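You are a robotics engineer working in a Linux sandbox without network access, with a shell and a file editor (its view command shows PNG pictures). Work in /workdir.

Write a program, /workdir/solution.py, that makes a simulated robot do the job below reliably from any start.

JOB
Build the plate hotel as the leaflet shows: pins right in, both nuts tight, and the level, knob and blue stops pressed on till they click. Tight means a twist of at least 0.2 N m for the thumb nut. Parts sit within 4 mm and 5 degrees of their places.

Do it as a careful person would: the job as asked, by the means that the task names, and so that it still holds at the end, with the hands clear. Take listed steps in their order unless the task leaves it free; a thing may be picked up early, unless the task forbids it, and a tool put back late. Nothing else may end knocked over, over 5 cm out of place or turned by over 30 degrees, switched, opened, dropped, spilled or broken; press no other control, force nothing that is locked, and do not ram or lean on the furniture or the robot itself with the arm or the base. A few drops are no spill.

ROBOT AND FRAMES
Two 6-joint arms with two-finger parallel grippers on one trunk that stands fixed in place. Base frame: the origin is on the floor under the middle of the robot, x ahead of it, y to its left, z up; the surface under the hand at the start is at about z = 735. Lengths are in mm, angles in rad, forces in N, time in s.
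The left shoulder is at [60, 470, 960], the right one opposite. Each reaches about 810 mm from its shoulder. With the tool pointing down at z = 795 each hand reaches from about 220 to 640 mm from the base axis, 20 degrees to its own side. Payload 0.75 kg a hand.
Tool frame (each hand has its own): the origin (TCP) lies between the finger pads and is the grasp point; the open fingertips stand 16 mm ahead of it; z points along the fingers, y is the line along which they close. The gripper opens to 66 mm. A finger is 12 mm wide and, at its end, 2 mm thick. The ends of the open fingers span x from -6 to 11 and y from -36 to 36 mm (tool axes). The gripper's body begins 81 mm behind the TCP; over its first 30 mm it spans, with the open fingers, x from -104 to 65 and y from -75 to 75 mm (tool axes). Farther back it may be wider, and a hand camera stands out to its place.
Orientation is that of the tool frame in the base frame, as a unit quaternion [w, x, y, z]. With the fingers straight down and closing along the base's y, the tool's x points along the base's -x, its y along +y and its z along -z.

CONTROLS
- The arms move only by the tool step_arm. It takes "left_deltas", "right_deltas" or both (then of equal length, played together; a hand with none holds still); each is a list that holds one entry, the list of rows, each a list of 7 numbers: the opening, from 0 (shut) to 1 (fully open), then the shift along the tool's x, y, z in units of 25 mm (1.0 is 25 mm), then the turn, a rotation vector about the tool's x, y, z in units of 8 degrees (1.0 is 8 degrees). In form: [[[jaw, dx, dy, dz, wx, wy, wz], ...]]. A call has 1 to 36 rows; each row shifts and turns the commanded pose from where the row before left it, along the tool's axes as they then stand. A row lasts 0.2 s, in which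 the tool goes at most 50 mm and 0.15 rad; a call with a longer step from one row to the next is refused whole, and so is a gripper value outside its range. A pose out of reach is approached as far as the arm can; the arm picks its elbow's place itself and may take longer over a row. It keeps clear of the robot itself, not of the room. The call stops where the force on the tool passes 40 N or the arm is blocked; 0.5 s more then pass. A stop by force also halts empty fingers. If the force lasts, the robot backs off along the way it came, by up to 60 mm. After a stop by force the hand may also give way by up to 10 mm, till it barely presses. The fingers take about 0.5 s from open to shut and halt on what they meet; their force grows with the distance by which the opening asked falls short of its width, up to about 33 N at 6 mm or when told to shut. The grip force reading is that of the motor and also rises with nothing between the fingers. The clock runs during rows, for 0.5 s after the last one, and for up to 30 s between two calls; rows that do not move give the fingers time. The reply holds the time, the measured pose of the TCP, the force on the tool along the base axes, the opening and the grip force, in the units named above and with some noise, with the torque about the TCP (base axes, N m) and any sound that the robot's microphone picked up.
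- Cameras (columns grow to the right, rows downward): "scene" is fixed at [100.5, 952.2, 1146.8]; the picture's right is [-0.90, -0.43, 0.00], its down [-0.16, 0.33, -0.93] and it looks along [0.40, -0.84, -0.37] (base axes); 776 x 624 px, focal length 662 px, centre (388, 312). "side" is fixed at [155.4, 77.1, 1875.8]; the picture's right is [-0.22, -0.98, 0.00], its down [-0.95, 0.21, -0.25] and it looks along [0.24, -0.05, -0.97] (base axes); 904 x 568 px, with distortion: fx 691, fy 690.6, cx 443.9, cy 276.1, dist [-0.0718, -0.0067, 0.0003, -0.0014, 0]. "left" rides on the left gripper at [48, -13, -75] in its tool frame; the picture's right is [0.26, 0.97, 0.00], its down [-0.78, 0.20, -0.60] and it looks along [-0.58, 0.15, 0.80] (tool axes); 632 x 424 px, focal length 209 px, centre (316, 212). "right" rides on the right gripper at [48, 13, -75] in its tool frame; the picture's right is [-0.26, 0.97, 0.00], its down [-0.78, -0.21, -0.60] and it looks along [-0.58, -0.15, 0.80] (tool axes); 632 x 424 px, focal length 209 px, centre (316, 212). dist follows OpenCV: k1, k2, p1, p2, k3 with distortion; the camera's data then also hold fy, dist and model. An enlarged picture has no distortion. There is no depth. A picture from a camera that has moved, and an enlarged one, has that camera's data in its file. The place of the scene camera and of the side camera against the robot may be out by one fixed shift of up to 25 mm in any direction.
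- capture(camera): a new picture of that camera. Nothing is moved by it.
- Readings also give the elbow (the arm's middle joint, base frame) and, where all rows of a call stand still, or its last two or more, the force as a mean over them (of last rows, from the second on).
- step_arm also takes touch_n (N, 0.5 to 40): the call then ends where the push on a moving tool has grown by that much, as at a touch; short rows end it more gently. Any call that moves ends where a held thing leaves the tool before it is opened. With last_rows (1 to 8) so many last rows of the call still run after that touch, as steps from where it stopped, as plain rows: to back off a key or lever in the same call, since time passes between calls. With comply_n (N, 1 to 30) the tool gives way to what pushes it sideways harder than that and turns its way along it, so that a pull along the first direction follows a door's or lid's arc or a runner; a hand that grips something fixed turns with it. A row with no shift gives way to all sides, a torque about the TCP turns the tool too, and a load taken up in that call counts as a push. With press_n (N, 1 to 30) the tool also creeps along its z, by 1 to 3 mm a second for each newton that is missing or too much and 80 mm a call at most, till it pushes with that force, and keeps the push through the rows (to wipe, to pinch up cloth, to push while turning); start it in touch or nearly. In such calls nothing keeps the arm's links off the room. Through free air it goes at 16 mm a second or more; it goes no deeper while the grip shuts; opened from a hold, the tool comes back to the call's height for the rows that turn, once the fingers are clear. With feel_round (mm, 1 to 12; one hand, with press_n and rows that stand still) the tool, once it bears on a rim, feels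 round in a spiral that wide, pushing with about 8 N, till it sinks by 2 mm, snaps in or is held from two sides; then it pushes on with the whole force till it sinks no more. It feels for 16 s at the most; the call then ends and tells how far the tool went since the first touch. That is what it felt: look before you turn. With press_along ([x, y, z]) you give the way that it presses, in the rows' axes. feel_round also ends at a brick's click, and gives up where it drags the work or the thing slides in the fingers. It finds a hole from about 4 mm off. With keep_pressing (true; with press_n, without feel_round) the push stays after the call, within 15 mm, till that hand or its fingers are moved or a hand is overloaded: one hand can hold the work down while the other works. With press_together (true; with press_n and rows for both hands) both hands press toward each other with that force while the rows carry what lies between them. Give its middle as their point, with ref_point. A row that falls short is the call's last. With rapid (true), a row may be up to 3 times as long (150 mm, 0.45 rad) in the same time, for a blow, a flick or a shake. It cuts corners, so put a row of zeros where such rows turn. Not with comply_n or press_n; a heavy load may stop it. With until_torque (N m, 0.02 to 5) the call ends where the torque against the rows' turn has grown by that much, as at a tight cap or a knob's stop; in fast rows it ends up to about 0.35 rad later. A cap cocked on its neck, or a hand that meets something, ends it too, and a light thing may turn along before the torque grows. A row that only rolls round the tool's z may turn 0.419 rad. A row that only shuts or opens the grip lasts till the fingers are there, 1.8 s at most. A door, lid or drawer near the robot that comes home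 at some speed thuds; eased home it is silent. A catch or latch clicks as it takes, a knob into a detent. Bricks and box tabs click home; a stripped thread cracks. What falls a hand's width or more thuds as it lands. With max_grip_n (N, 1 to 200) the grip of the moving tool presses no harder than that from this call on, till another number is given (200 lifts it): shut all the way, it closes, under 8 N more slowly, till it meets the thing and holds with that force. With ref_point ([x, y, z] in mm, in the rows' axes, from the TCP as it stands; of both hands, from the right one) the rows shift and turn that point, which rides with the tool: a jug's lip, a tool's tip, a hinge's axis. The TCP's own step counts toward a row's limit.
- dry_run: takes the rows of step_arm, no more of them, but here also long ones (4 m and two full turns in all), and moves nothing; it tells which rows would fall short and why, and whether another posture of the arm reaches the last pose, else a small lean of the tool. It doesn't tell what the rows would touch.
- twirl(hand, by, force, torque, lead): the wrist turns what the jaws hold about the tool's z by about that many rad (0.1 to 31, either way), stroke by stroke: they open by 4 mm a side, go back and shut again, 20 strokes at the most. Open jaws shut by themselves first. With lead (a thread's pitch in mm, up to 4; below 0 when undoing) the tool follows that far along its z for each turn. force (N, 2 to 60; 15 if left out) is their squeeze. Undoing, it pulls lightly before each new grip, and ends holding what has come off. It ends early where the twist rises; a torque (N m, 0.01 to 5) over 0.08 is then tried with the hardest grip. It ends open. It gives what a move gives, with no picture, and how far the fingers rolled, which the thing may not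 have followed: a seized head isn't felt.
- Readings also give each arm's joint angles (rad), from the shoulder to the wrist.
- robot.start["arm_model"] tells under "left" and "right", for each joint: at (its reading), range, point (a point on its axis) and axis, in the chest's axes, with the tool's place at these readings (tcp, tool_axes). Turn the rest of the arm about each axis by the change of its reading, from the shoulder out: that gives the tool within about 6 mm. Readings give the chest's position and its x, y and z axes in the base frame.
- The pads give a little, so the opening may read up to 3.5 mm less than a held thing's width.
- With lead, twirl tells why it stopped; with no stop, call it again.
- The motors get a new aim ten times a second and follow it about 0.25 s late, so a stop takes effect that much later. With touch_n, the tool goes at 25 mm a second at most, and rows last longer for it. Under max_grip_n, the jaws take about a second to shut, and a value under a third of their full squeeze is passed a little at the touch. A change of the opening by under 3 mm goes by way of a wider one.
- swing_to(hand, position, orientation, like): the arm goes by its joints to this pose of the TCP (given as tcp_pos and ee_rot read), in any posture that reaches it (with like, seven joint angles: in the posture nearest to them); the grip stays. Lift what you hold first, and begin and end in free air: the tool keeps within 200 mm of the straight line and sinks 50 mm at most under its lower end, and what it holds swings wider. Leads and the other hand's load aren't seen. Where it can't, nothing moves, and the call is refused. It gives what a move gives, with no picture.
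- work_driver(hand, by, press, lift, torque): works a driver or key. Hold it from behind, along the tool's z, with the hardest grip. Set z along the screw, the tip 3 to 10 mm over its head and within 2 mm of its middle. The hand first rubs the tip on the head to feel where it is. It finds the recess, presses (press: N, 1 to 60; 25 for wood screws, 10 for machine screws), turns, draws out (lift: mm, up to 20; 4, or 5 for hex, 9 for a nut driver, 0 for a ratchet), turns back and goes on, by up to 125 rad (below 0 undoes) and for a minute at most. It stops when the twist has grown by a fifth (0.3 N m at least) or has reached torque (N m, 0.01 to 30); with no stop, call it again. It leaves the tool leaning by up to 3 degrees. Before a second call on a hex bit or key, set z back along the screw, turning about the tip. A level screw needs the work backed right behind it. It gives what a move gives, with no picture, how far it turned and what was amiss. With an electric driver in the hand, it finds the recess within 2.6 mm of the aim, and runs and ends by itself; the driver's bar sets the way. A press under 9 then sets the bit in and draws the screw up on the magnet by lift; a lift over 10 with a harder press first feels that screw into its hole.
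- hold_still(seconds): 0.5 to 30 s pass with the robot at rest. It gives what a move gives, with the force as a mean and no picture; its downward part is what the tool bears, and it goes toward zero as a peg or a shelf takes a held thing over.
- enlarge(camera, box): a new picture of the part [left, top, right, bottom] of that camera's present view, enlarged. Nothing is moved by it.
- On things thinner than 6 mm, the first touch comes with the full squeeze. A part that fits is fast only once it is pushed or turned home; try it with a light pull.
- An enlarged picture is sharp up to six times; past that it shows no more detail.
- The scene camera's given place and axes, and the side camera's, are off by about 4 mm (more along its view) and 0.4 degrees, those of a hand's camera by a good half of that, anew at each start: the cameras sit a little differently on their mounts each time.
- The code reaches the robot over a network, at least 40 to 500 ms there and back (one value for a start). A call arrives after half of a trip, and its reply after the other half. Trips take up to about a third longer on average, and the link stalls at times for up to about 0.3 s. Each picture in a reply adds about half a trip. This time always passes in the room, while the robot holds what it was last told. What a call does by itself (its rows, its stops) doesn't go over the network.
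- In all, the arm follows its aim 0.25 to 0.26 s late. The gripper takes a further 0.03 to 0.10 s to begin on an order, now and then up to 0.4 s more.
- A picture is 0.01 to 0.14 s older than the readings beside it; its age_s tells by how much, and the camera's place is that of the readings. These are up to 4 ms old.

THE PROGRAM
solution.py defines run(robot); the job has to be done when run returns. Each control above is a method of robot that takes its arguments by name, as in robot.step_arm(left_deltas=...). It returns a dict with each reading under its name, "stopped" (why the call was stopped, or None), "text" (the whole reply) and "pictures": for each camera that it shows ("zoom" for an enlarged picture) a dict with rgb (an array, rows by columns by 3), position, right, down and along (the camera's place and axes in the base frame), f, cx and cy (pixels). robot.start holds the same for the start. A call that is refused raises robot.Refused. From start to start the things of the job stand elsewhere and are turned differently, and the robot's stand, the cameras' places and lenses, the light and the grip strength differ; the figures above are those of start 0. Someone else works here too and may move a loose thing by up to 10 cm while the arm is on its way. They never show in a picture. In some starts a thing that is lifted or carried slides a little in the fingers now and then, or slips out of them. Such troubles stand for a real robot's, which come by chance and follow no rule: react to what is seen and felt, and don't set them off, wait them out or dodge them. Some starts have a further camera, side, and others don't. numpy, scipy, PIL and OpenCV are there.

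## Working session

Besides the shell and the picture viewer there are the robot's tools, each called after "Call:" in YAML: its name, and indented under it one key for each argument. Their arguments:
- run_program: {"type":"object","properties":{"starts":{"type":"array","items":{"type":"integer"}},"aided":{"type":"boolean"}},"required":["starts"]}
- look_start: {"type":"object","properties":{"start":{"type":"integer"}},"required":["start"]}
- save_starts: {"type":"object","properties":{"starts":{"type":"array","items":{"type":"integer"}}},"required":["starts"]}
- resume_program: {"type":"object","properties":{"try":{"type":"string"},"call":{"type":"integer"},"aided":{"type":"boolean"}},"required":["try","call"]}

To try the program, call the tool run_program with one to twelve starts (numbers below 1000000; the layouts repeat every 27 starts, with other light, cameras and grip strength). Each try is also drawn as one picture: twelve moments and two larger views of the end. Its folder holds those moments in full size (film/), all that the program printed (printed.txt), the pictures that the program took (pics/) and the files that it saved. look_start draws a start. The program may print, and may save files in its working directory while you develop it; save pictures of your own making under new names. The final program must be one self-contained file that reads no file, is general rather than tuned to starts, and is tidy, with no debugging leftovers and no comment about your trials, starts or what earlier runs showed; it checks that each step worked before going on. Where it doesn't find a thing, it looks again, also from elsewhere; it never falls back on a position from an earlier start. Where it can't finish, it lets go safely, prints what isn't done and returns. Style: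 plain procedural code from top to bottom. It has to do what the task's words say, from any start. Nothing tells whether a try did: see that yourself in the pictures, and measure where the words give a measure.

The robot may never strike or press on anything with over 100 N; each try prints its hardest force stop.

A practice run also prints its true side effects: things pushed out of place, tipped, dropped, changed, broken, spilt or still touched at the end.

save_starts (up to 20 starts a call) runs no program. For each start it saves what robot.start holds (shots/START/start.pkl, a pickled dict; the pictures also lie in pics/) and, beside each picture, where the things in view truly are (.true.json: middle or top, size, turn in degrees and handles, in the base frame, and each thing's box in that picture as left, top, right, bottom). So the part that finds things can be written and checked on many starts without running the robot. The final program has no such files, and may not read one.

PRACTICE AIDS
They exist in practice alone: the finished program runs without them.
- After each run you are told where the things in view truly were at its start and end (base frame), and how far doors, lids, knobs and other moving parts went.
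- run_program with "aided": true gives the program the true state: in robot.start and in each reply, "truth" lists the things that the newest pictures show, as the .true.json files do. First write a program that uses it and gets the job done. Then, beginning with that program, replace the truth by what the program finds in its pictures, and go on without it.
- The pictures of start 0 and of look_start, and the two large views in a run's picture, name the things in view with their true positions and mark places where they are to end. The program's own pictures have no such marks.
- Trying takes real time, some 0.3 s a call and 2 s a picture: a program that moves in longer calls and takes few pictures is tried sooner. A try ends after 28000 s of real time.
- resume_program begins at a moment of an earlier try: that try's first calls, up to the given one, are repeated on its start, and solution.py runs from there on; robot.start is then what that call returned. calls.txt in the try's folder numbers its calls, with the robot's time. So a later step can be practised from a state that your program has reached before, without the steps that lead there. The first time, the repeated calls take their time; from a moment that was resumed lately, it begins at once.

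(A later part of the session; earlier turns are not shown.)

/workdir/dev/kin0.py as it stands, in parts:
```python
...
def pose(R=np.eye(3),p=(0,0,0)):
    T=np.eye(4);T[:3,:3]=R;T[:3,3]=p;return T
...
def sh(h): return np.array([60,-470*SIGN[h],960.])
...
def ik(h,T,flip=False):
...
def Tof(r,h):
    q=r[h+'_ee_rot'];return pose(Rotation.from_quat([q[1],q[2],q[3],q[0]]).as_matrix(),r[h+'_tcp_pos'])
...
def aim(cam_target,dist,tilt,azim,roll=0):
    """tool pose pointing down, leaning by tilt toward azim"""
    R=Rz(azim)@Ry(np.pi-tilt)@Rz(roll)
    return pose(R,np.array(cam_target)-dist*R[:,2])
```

```bash
cd /workdir; cat runs/007*/printed.txt | head -30; tail -12 runs/007*/calls.txt; ls runs/007*/pics/*.png | wc -l;  ls runs/007*/pics/ | tail -8; for f in $(ls runs/007*/pics/*.json | tail -3); do cat $f; echo; done
```

```text
skip socket 0.15 0
skip socket 0.75 -1.2
skip socket 0.75 1.2
Traceback (most recent call last):
  File "solution.py", line 94, in run
    out.append((name,h,qof(r,h),*shot(robot,h,X,half)))
                                 ~~~~^^^^^^^^^^^^^^^^
  File "solution.py", line 73, in shot
    return p,robot.enlarge(camera=h,box=box)['pictures']['zoom']
             ~~~~~~~~~~~~~^^^^^^^^^^^^^^^^^^
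Refused: 627 is not a number from 0 to 424
215 238.4 s enlarge
216 240.3 s step_arm
217 242.7 s step_arm
218 242.7 s capture
219 242.8 s enlarge
220 244.3 s step_arm
221 246.0 s step_arm
222 246.1 s capture
223 246.2 s enlarge
224 247.9 s step_arm
225 250.3 s step_arm
226 250.3 s capture
115
250_zoom.json
250_zoom.png
254_right.json
254_right.png
255_zoom.json
255_zoom.png
258_right.json
258_right.png
{"position": [388.6, -310.1, 863.2], "right": [0.3583, 0.8849, 0.2977], "down": [0.2554, -0.3997, 0.8804], "along": [0.898, -0.2393, -0.3691], "f": 209.3, "cx": 316.0, "cy": 212.0, "age_s": 0.015}
{"position": [388.6, -310.1, 863.2], "right": [0.3582, 0.8849, 0.2977], "down": [0.2554, -0.3996, 0.8804], "along": [0.898, -0.2392, -0.3691], "f": 1285.8, "cx": -1309.8, "cy": 1302.7, "age_s": 0.035}
{"position": [506.2, -201.7, 874.4], "right": [0.9985, 0.0189, 0.0517], "down": [-0.0402, -0.3913, 0.9194], "along": [0.0377, -0.92, -0.39], "f": 209.3, "cx": 316.0, "cy": 212.0, "age_s": 0.039}
```

View /workdir/runs/007_start3/film.png

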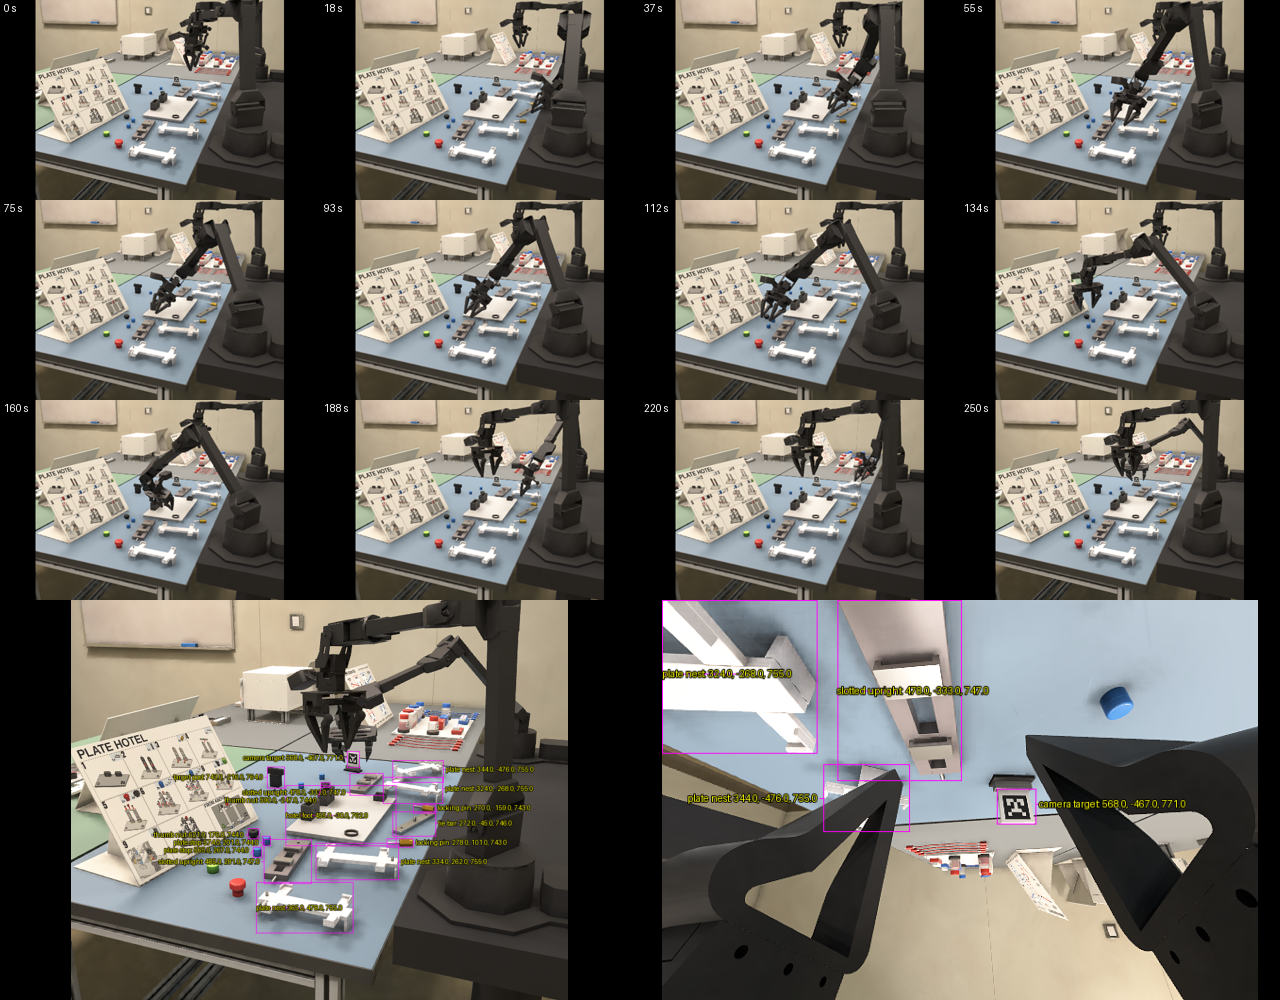

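```bash
cd /workdir; cat > /tmp/a.py <<'E'
import sys,glob,json; sys.path.insert(0,'dev')
from kin0 import *
from PIL import Image
np.set_printoptions(precision=1,suppress=True,linewidth=200)
LO=np.array([-3.05,-1.8,0.1,-3.0,-1.8,-3.0]);HI=np.array([3.05,1.2,3.05,3.0,2.15,3.0])
jobs={'left':[('pin',[278,101,743],30),('nest',[334,262,755],70),('nest2',[365,478,755],70),('upright',[485,281,747],80),('upr_top',[478,350,747],35),('knob',[525,438,750],20),('level',[617,369,745],20),('stop',[565,267,744],15),('ring',[385,105,752],25),('socket',[530,30,775],35)],
      'right':[('pin',[270,-159,743],30),('bar',[272,-45,746],70),('tongue',[400,-280,750],35),('psocket',[385,-173,757],25),('socket',[530,-90,775],35),('nut',[590,-247,744],20),('target',[568,-467,770],35),('post',[743,-216,764],35)]}
fs=sorted(glob.glob('runs/007*/pics/*.json'))[4:]
def load(f):
    p=json.load(open(f));p={k:np.array(v) if isinstance(v,list) else v for k,v in p.items()};p['rgb']=np.array(Image.open(f[:-4]+'png').convert('RGB'));return p
k=0;out=[]
st=pickle.load(open('shots/3/start.pkl','rb'))
def camT(p): return pose(np.array([p['right'],p['down'],p['along']]).T,p['position'])
for h in jobs:
  M=np.linalg.inv(Tof(st,h))@camT(st['pictures'][h])
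  print(M.round(3).tolist())
  for name,X,half in jobs[h]:
    X=np.array(X,float);rad=np.arctan2(X[1]-sh(h)[1],X[0]-60)
    for tilt,az in [(0.15,0),(0.75,0),(0.75,-1.2),(0.75,1.2)]:
        T=aim(X,95,tilt,rad+az);T[:3,3]-=T[:3,0]*12
        qs=[q for q in (ik(h,T),ik(h,T,True)) if q is not None and (q>LO).all() and (q<HI).all()]
        if not qs or abs(qs[0][3])>2.2: continue
        if k+1>=len(fs): break
        p=load(fs[k]);z=load(fs[k+1]);k+=2
        U=camT(p)@np.linalg.inv(M)
        out.append((name,h,U,p,z))
        print(len(out)-1,name,(U[:3,3]-T[:3,3]),np.degrees(Rotation.from_matrix(U[:3,:3]@T[:3,:3].T).as_rotvec()),qs[0])
pickle.dump(out,open('dev/views3.pkl','wb'))
E
python3 /tmp/a.py
```

```text
[[0.256, -0.776, -0.577, 47.546], [0.967, 0.206, 0.153, -12.692], [0.0, -0.596, 0.803, -74.678], [0.0, 0.0, 0.0, 1.0]]
0 pin [-3.2  4.6 -4.3] [ 0.8  0.4 -0.1] [ 1.   0.4  1.9  0.   0.8 -0. ]
1 pin [ 2.1 -2.6  2.1] [0.2 0.5 0.3] [ 1.   0.2  2.5  0.  -0.3  0. ]
2 pin [-1.5  1.3 -3.3] [ 1.1  0.7 -0.1] [ 0.6  0.5  1.9  0.9  1.  -2.3]
3 pin [22.5 18.2 -1.1] [4.4 2.1 1.6] [ 1.5  0.5  1.9 -0.9  1.   2.3]
4 nest [ 6.6  0.1 -1.9] [ 4.1  3.3 -1.7] [ 0.6  0.1  2.2  0.   0.7 -0. ]
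5 nest [ 30.5 -18.8  23.4] [ 6.2  5.9 -1.5] [ 0.6 -0.   2.8  0.  -0.4 -0. ]
6 nest [ 27.8 -17.8  16.6] [ 6.5  6.1 -1.5] [ 0.1  0.3  2.2  0.9  1.  -2.4]
7 nest [ 29.4 -16.5  14.8] [ 6.5  6.3 -1.1] [ 1.2  0.3  2.2 -0.9  1.   2.4]
8 nest2 [ 35.9 -22.3  27.8] [ 6.4  6.9 -1.4] [-0.   0.   2.4  0.   0.6 -0. ]
9 nest2 [ 36.5 -19.8  37.6] [ 6.2  6.4 -1.2] [-0.  -0.1  3.   0.  -0.4 -0. ]
10 nest2 [ 34.9 -22.   39.4] [ 5.9  6.1 -1.6] [-0.7  0.3  2.3  0.9  1.  -2.5]
11 nest2 [ 32.7 -19.1  28.3] [ 6.2  6.4 -1.3] [ 0.6  0.3  2.3 -0.9  1.   2.5]
12 upright [ 26.2 -20.9  -3.5] [ 6.5  6.7 -1.6] [ 0.4  0.4  1.7  0.   0.8 -0. ]
13 upright [ 27.2 -19.   -1.5] [ 6.9  7.3 -1.4] [ 0.4  0.3  2.4  0.  -0.3 -0. ]
14 upright [ 26.8 -20.8   1.7] [ 6.3  6.4 -1.6] [-0.   0.6  1.7  0.9  1.1 -2.2]
15 upright [ 26.8 -19.2  -1.6] [ 6.2  6.2 -1.5] [ 0.8  0.6  1.7 -0.9  1.1  2.2]
16 upr_top [ 29.3 -21.7  -4.7] [ 6.8  7.4 -1.4] [ 0.3  0.4  1.8  0.   0.8 -0. ]
17 upr_top [ 30.1 -18.4   8.2] [ 6.5  7.  -1.1] [ 0.3  0.2  2.5 -0.  -0.3  0. ]
18 upr_top [ 29.8 -21.6  11.3] [ 6.1  6.4 -1.2] [-0.2  0.5  1.9  0.9  1.1 -2.2]
19 upr_top [ 29.1 -20.6   5.4] [ 6.1  6.4 -1.3] [ 0.7  0.5  1.9 -0.9  1.1  2.2]
20 knob [ 30.6 -23.3   7.9] [ 6.2  6.9 -1.2] [ 0.1  0.4  1.7  0.   0.8 -0. ]
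21 knob [ 31.2 -20.8   8.7] [ 6.1  7.1 -1.1] [ 0.1  0.2  2.4  0.  -0.2 -0. ]
22 knob [ 31.4 -23.8  15. ] [ 5.8  6.4 -1.5] [-0.4  0.6  1.7  0.9  1.1 -2.2]
23 knob [ 31.  -22.    8.8] [ 5.8  6.  -1.2] [ 0.5  0.6  1.7 -0.9  1.1  2.2]
24 level [ 29.1 -24.3 -18.3] [ 6.4  7.1 -1.5] [ 0.2  0.8  1.1 -0.   1.1  0. ]
25 level [ 19.1 -20.5 -19.2] [ 6.8  8.8 -1.4] [ 0.2  0.5  2.  -0.  -0.1  0. ]
26 level [ 29.3 -22.3  -4.2] [ 6.2  6.6 -1.1] [-0.2  0.9  1.2  0.8  1.2 -1.9]
27 level [ 27.6 -21.7 -11.8] [ 6.   6.6 -1.3] [ 0.5  0.9  1.2 -0.8  1.2  1.9]
28 stop [ 28.5 -23.9 -14.1] [ 6.5  6.3 -1.2] [ 0.4  0.7  1.3 -0.   1.   0. ]
29 stop [ 25.3 -20.2 -16.2] [ 6.7  7.6 -1.5] [ 0.4  0.4  2.1  0.  -0.1  0. ]
30 stop [ 27.  -21.6  -8.8] [ 6.4  6.3 -1.5] [ 0.   0.8  1.4  0.8  1.2 -2. ]
31 stop [ 24.9 -19.5 -15.5] [ 6.3  6.6 -1.3] [ 0.7  0.8  1.4 -0.8  1.2  2. ]
32 ring [ 25.3 -15.5 -25.2] [ 7.7  7.1 -1.2] [ 0.8  0.5  1.6  0.   0.9 -0. ]
33 ring [ 24.2 -16.  -12.4] [ 7.3  6.9 -1.6] [ 0.8  0.3  2.3 -0.  -0.2  0. ]
34 ring [ 24.7 -16.2 -10.9] [ 6.7  6.  -1.1] [ 0.4  0.6  1.6  0.9  1.1 -2.1]
35 ring [ 25.4 -15.5  -7.7] [ 6.5  6.1 -1.5] [ 1.2  0.6  1.6 -0.9  1.1  2.1]
36 socket [ 26.8 -19.  -27.8] [ 6.9  6.4 -1.3] [ 0.8  0.6  1.6  0.   0.2 -0. ]
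[[-0.256, -0.775, -0.578, 47.375], [0.967, -0.206, -0.153, 12.494], [-0.001, -0.597, 0.802, -74.925], [0.0, 0.0, 0.0, 1.0]]
37 pin [ 0.1 -2.1 -1.7] [-0.4  0.2 -0.2] [ 1.   0.2  2.1 -0.   0.7 -0. ]
38 pin [3.3 6.5 3.1] [-1.2  0.6 -0.1] [ 1.   0.1  2.7 -0.  -0.4  0. ]
39 pin [ 22.2 -53.1   0.1] [-0.1  3.  68.4] [ 1.5  0.4  2.1 -0.9  1.   2.4]
40 pin [-55.7   5.3  -0.6] [ -4.5  -3.4 -67.9] [ 0.4  0.4  2.1  0.9  1.  -2.4]
41 bar [ 37.3 -62.5 -26.1] [ 11.7  -9.8 -47.8] [ 1.1  0.5  1.7  0.   0.9 -0. ]
42 bar [ 36.6 -18.7  -7.2] [  9.4  -6.4 -47.6] [ 1.1  0.3  2.4  0.  -0.2 -0. ]
43 bar [ 85.2 -17.4  -1.1] [  8.9  -6.7 -47.6] [ 1.5  0.6  1.7 -0.9  1.1  2.1]
44 bar [ 21.6 -67.3  -2.2] [  9.3  -6.9 -47.4] [ 0.7  0.6  1.7  0.9  1.1 -2.1]
45 tongue [-150.6  -68.6  -35.9] [ 10.1  -6.9 -47.4] [ 0.5  0.2  2.   0.   0.7 -0. ]
46 tongue [-108.1  -45.9    1.1] [  7.6   9.4 -46.4] [ 0.5  0.1  2.7  0.  -0.4 -0. ]
47 tongue [-65.1 -71.6   4.8] [  8.    9.5 -46.1] [ 1.   0.4  2.  -0.9  1.   2.3]
48 tongue [-145.9  -73.6   -9.7] [  7.6  11.1 -46.6] [-0.   0.4  2.   0.9  1.  -2.3]
49 psocket [ -20.3 -115.     0.3] [  7.4  11.1 -46.7] [ 0.7  0.4  1.8 -0.   0.8  0. ]
50 psocket [-33.6 -69.3  11.2] [  7.8  11.2 -46.9] [ 0.7  0.2  2.5  0.  -0.3 -0. ]
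51 psocket [ 13.7 -85.7  12.5] [  7.3  11.2 -46.8] [ 1.2  0.5  1.8 -0.9  1.1  2.2]
52 psocket [ -63.8 -108.8   -4.3] [  7.2  10.8 -46.6] [ 0.3  0.5  1.8  0.9  1.1 -2.2]
53 socket [  -6.7 -247.7  -30.8] [  7.6  11.3 -46.8] [ 0.7  0.9  0.8 -0.   1.3  0. ]
54 socket [ -19.  -204.1  -27.3] [  6.8  11.8 -47.1] [ 0.7  0.5  1.8 -0.   0.1  0. ]
```

```bash
cd /workdir; cat > dev/mont.py <<'E'
import numpy as np,cv2
def mont(ims,name,cols=3,w=632,gamma=1.0,labels=None):
    T=[]
    for k,im in enumerate(ims):
        if gamma!=1: im=(255*(im/255.)**gamma).astype(np.uint8)
        h=int(im.shape[0]*w/im.shape[1]);im=cv2.resize(np.ascontiguousarray(im),(w,h),interpolation=cv2.INTER_AREA)
        if labels: cv2.putText(im,str(labels[k]),(4,16),0,0.5,(255,255,0),1)
        T.append(im)
    h=max(t.shape[0] for t in T);W=np.zeros((h*((len(T)+cols-1)//cols),w*cols,3),np.uint8)
    for k,t in enumerate(T): W[(k//cols)*h:(k//cols)*h+t.shape[0],(k%cols)*w:(k%cols+1)*w]=t
    cv2.imwrite(name,W[...,::-1])
E
cat > /tmp/a.py <<'E'
import sys,pickle; sys.path.insert(0,'dev')
from mont import mont
V=pickle.load(open('dev/views3.pkl','rb'))
I=[0,1,3,9,10,13,18,19,36,51,47,21]
mont([V[i][4]['rgb'] for i in I],'v/a.png',labels=I,gamma=0.8)
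E
python3 /tmp/a.py
```

```text
(no output)
```

View /workdir/v/a.png

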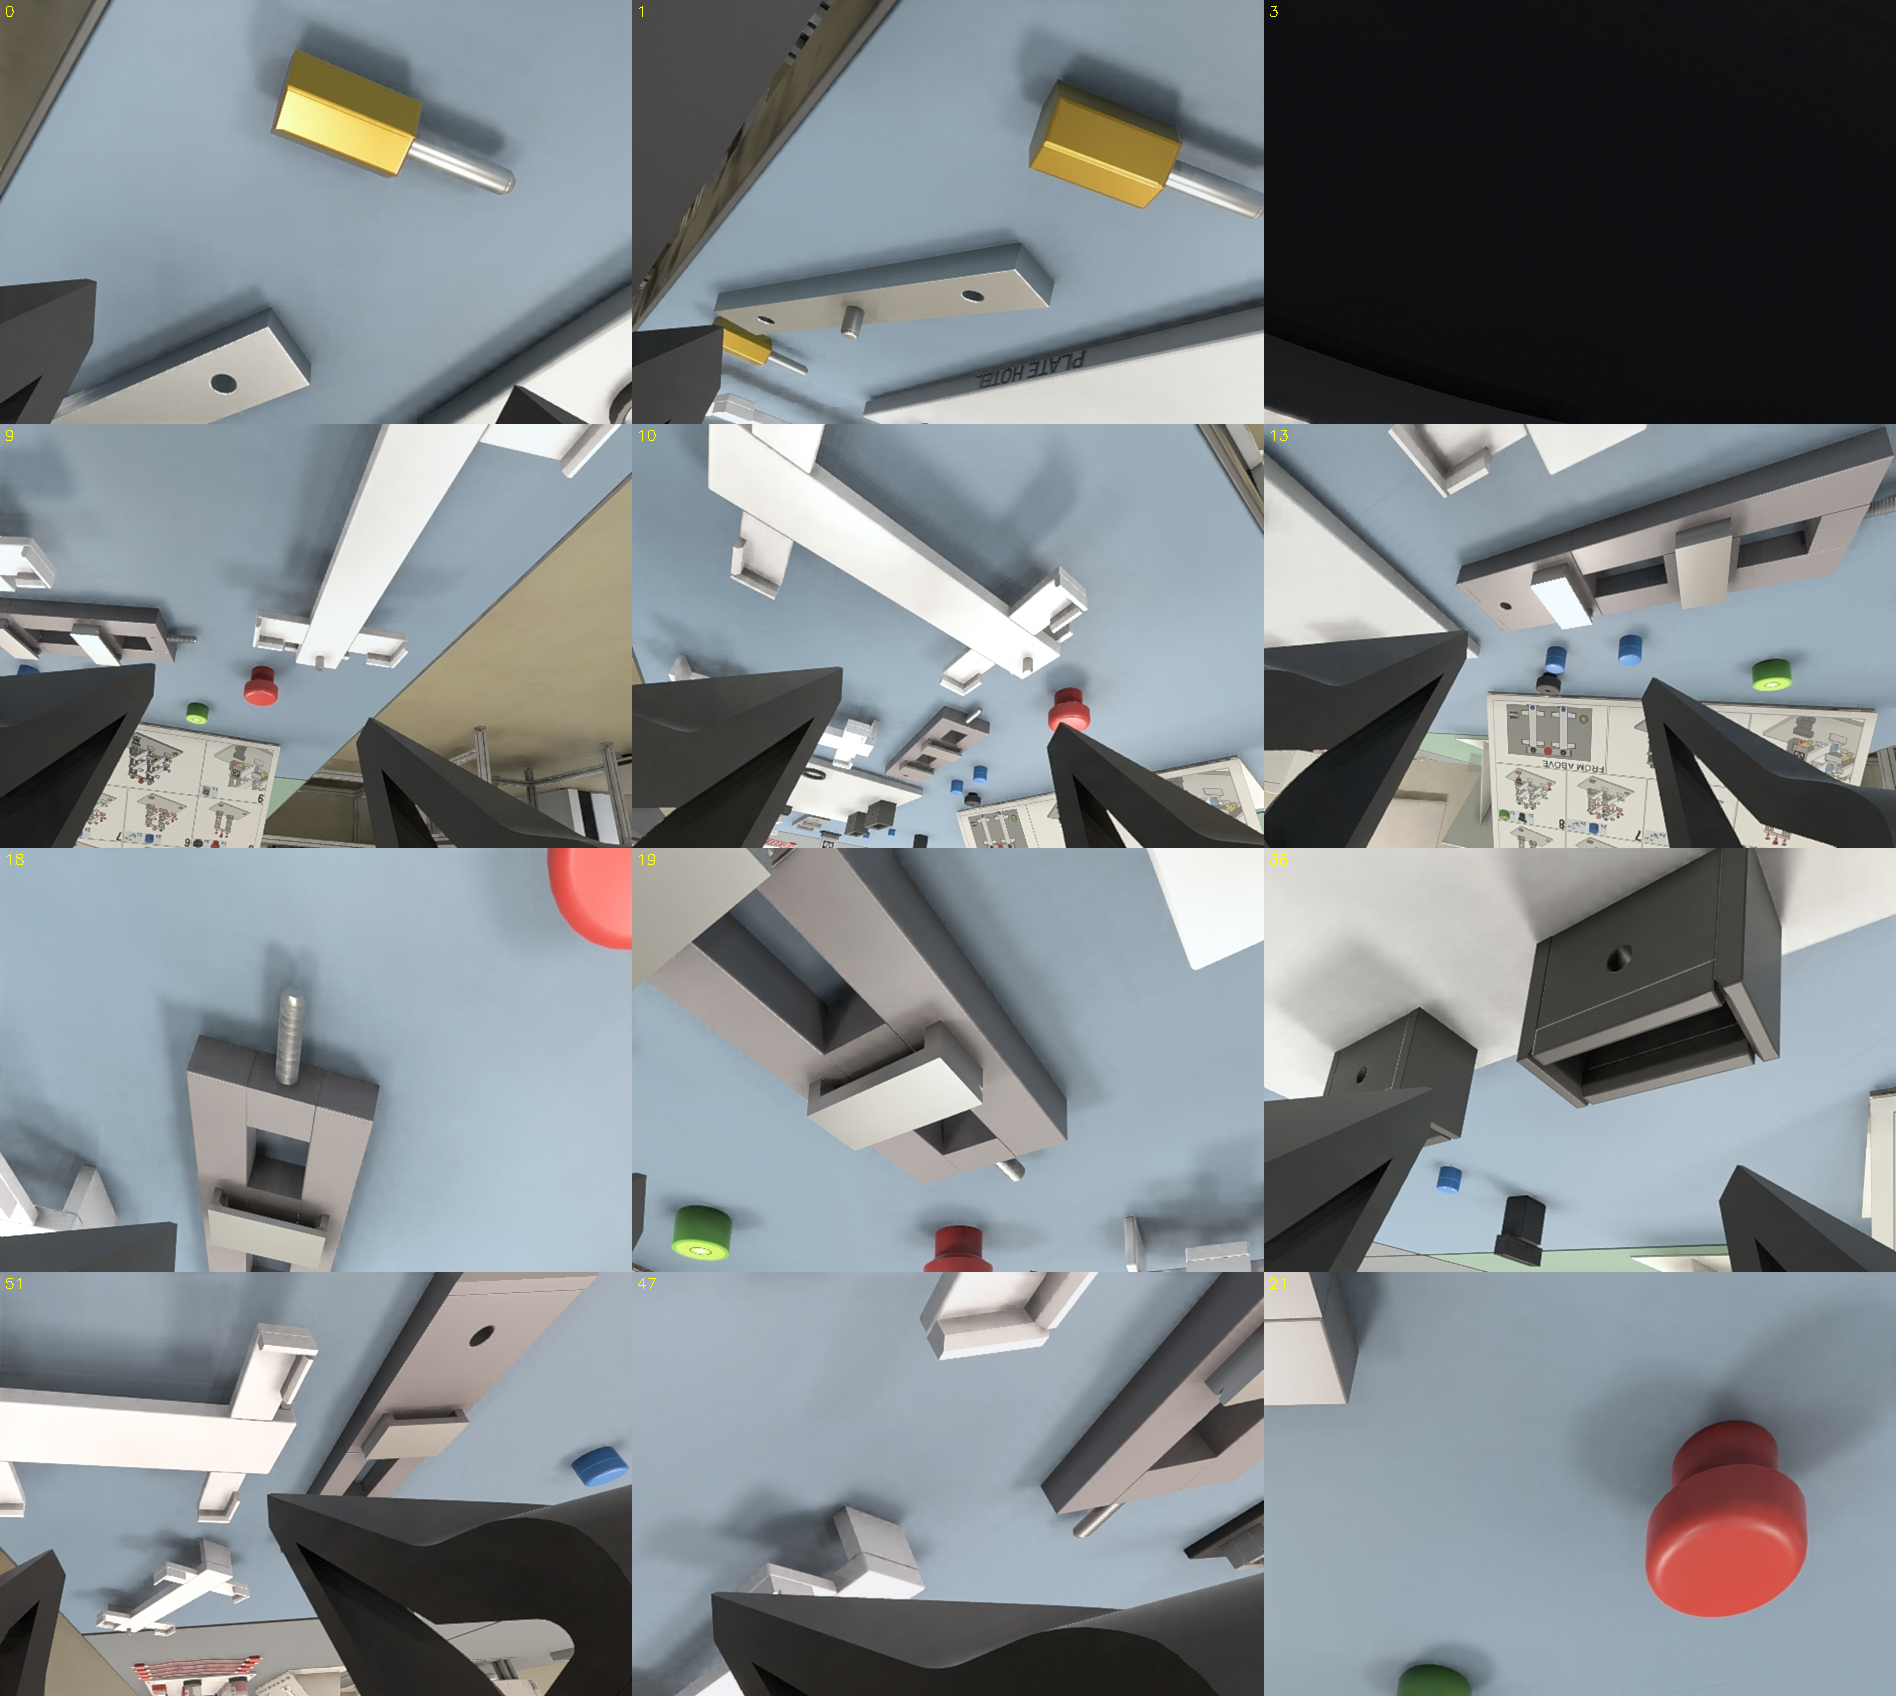

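```bash
cd /workdir; cat > dev/ortho.py <<'E'
import numpy as np,cv2
def project(p,X):
    d=X-p['position'];z=d@p['along']
    return np.stack([p['cx']+p['f']*(d@p['right'])/z,p['cy']+p['f']*(d@p['down'])/z],-1)
def ortho(p,O,ex,ey,xr,yr,s=5,grid=10,gamma=1):
    xs=np.arange(xr[0],xr[1],1/s);ys=np.arange(yr[1],yr[0],-1/s)
    X=np.array(O)+xs[None,:,None]*np.array(ex)+ys[:,None,None]*np.array(ey)
    uv=(project(p,X)-0.5).astype(np.float32)
    im=cv2.remap(p['rgb'],uv[...,0],uv[...,1],cv2.INTER_CUBIC)
    if gamma!=1: im=(255*(im/255.)**gamma).astype(np.uint8)
    o=im.copy()
    for x in range(int(np.ceil(xr[0]/grid))*grid,xr[1],grid):
        u=int((x-xr[0])*s);cv2.line(o,(u,0),(u,o.shape[0]),(255,0,0) if x==0 else (0,255,255),1)
    for y in range(int(np.ceil(yr[0]/grid))*grid,yr[1],grid):
        u=int((yr[1]-y)*s);cv2.line(o,(0,u),(o.shape[1],u),(255,0,0) if y==0 else (0,255,255),1)
    im=cv2.addWeighted(im,0.8,o,0.2,0)
    for x in range(int(np.ceil(xr[0]/grid))*grid,xr[1],grid*2): cv2.putText(im,str(x),(int((x-xr[0])*s)+1,10),0,0.35,(255,0,0),1)
    for y in range(int(np.ceil(yr[0]/grid))*grid,yr[1],grid): cv2.putText(im,str(y),(0,int((yr[1]-y)*s)),0,0.35,(255,0,0),1)
    return im
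def stack(ims,name):
    w=max(i.shape[1] for i in ims)
    cv2.imwrite(name,np.vstack([np.pad(i,((0,4),(0,w-i.shape[1]),(0,0))) for i in ims])[...,::-1])
E
cat > /tmp/a.py <<'E'
import sys,pickle; sys.path.insert(0,'dev')
from ortho import *
from scipy.optimize import least_squares
o=pickle.load(open('runs/005_start3/z.pkl','rb'))
p=dict(o[1][3])
# foot corners in montage coordinates (+140 px crop)
uv=np.array([[76,290],[472,99],[601,323],[195,530]])+[140,0]+0.5
X=np.array([[555,135],[555,-195],[355,-195],[355,135]]);X=np.c_[X,[749]*4]
r=least_squares(lambda d:(project(p,X+d)-uv).ravel(),[0,0,0]);print(r.x,r.fun)
d=r.x
def O(i,c,yaw,z,xr,yr,s=5,**k):
    a=np.radians(yaw);return ortho(o[i][3],np.array([c[0],c[1],z])+d,[np.cos(a),np.sin(a),0],[-np.sin(a),np.cos(a),0],xr,yr,s,**k)
stack([O(1,[455,-30],-90,749,(-175,175),(-110,110),4),O(2,[485,281],96,749,(-115,115),(-35,35),6),O(4,[334,262],8,765,(-100,100),(-55,55),6),O(9,[272,-45],-109,745,(-100,100),(-20,20),6)],'v/a.png')
E
python3 /tmp/a.py
```

```text
[-16.14462116 -12.79348762  -8.28099543] [-0.1981203  -0.5214073  -0.84720151  0.93088636  1.30441758  0.34382146
 -0.28371308 -0.69369524]
```

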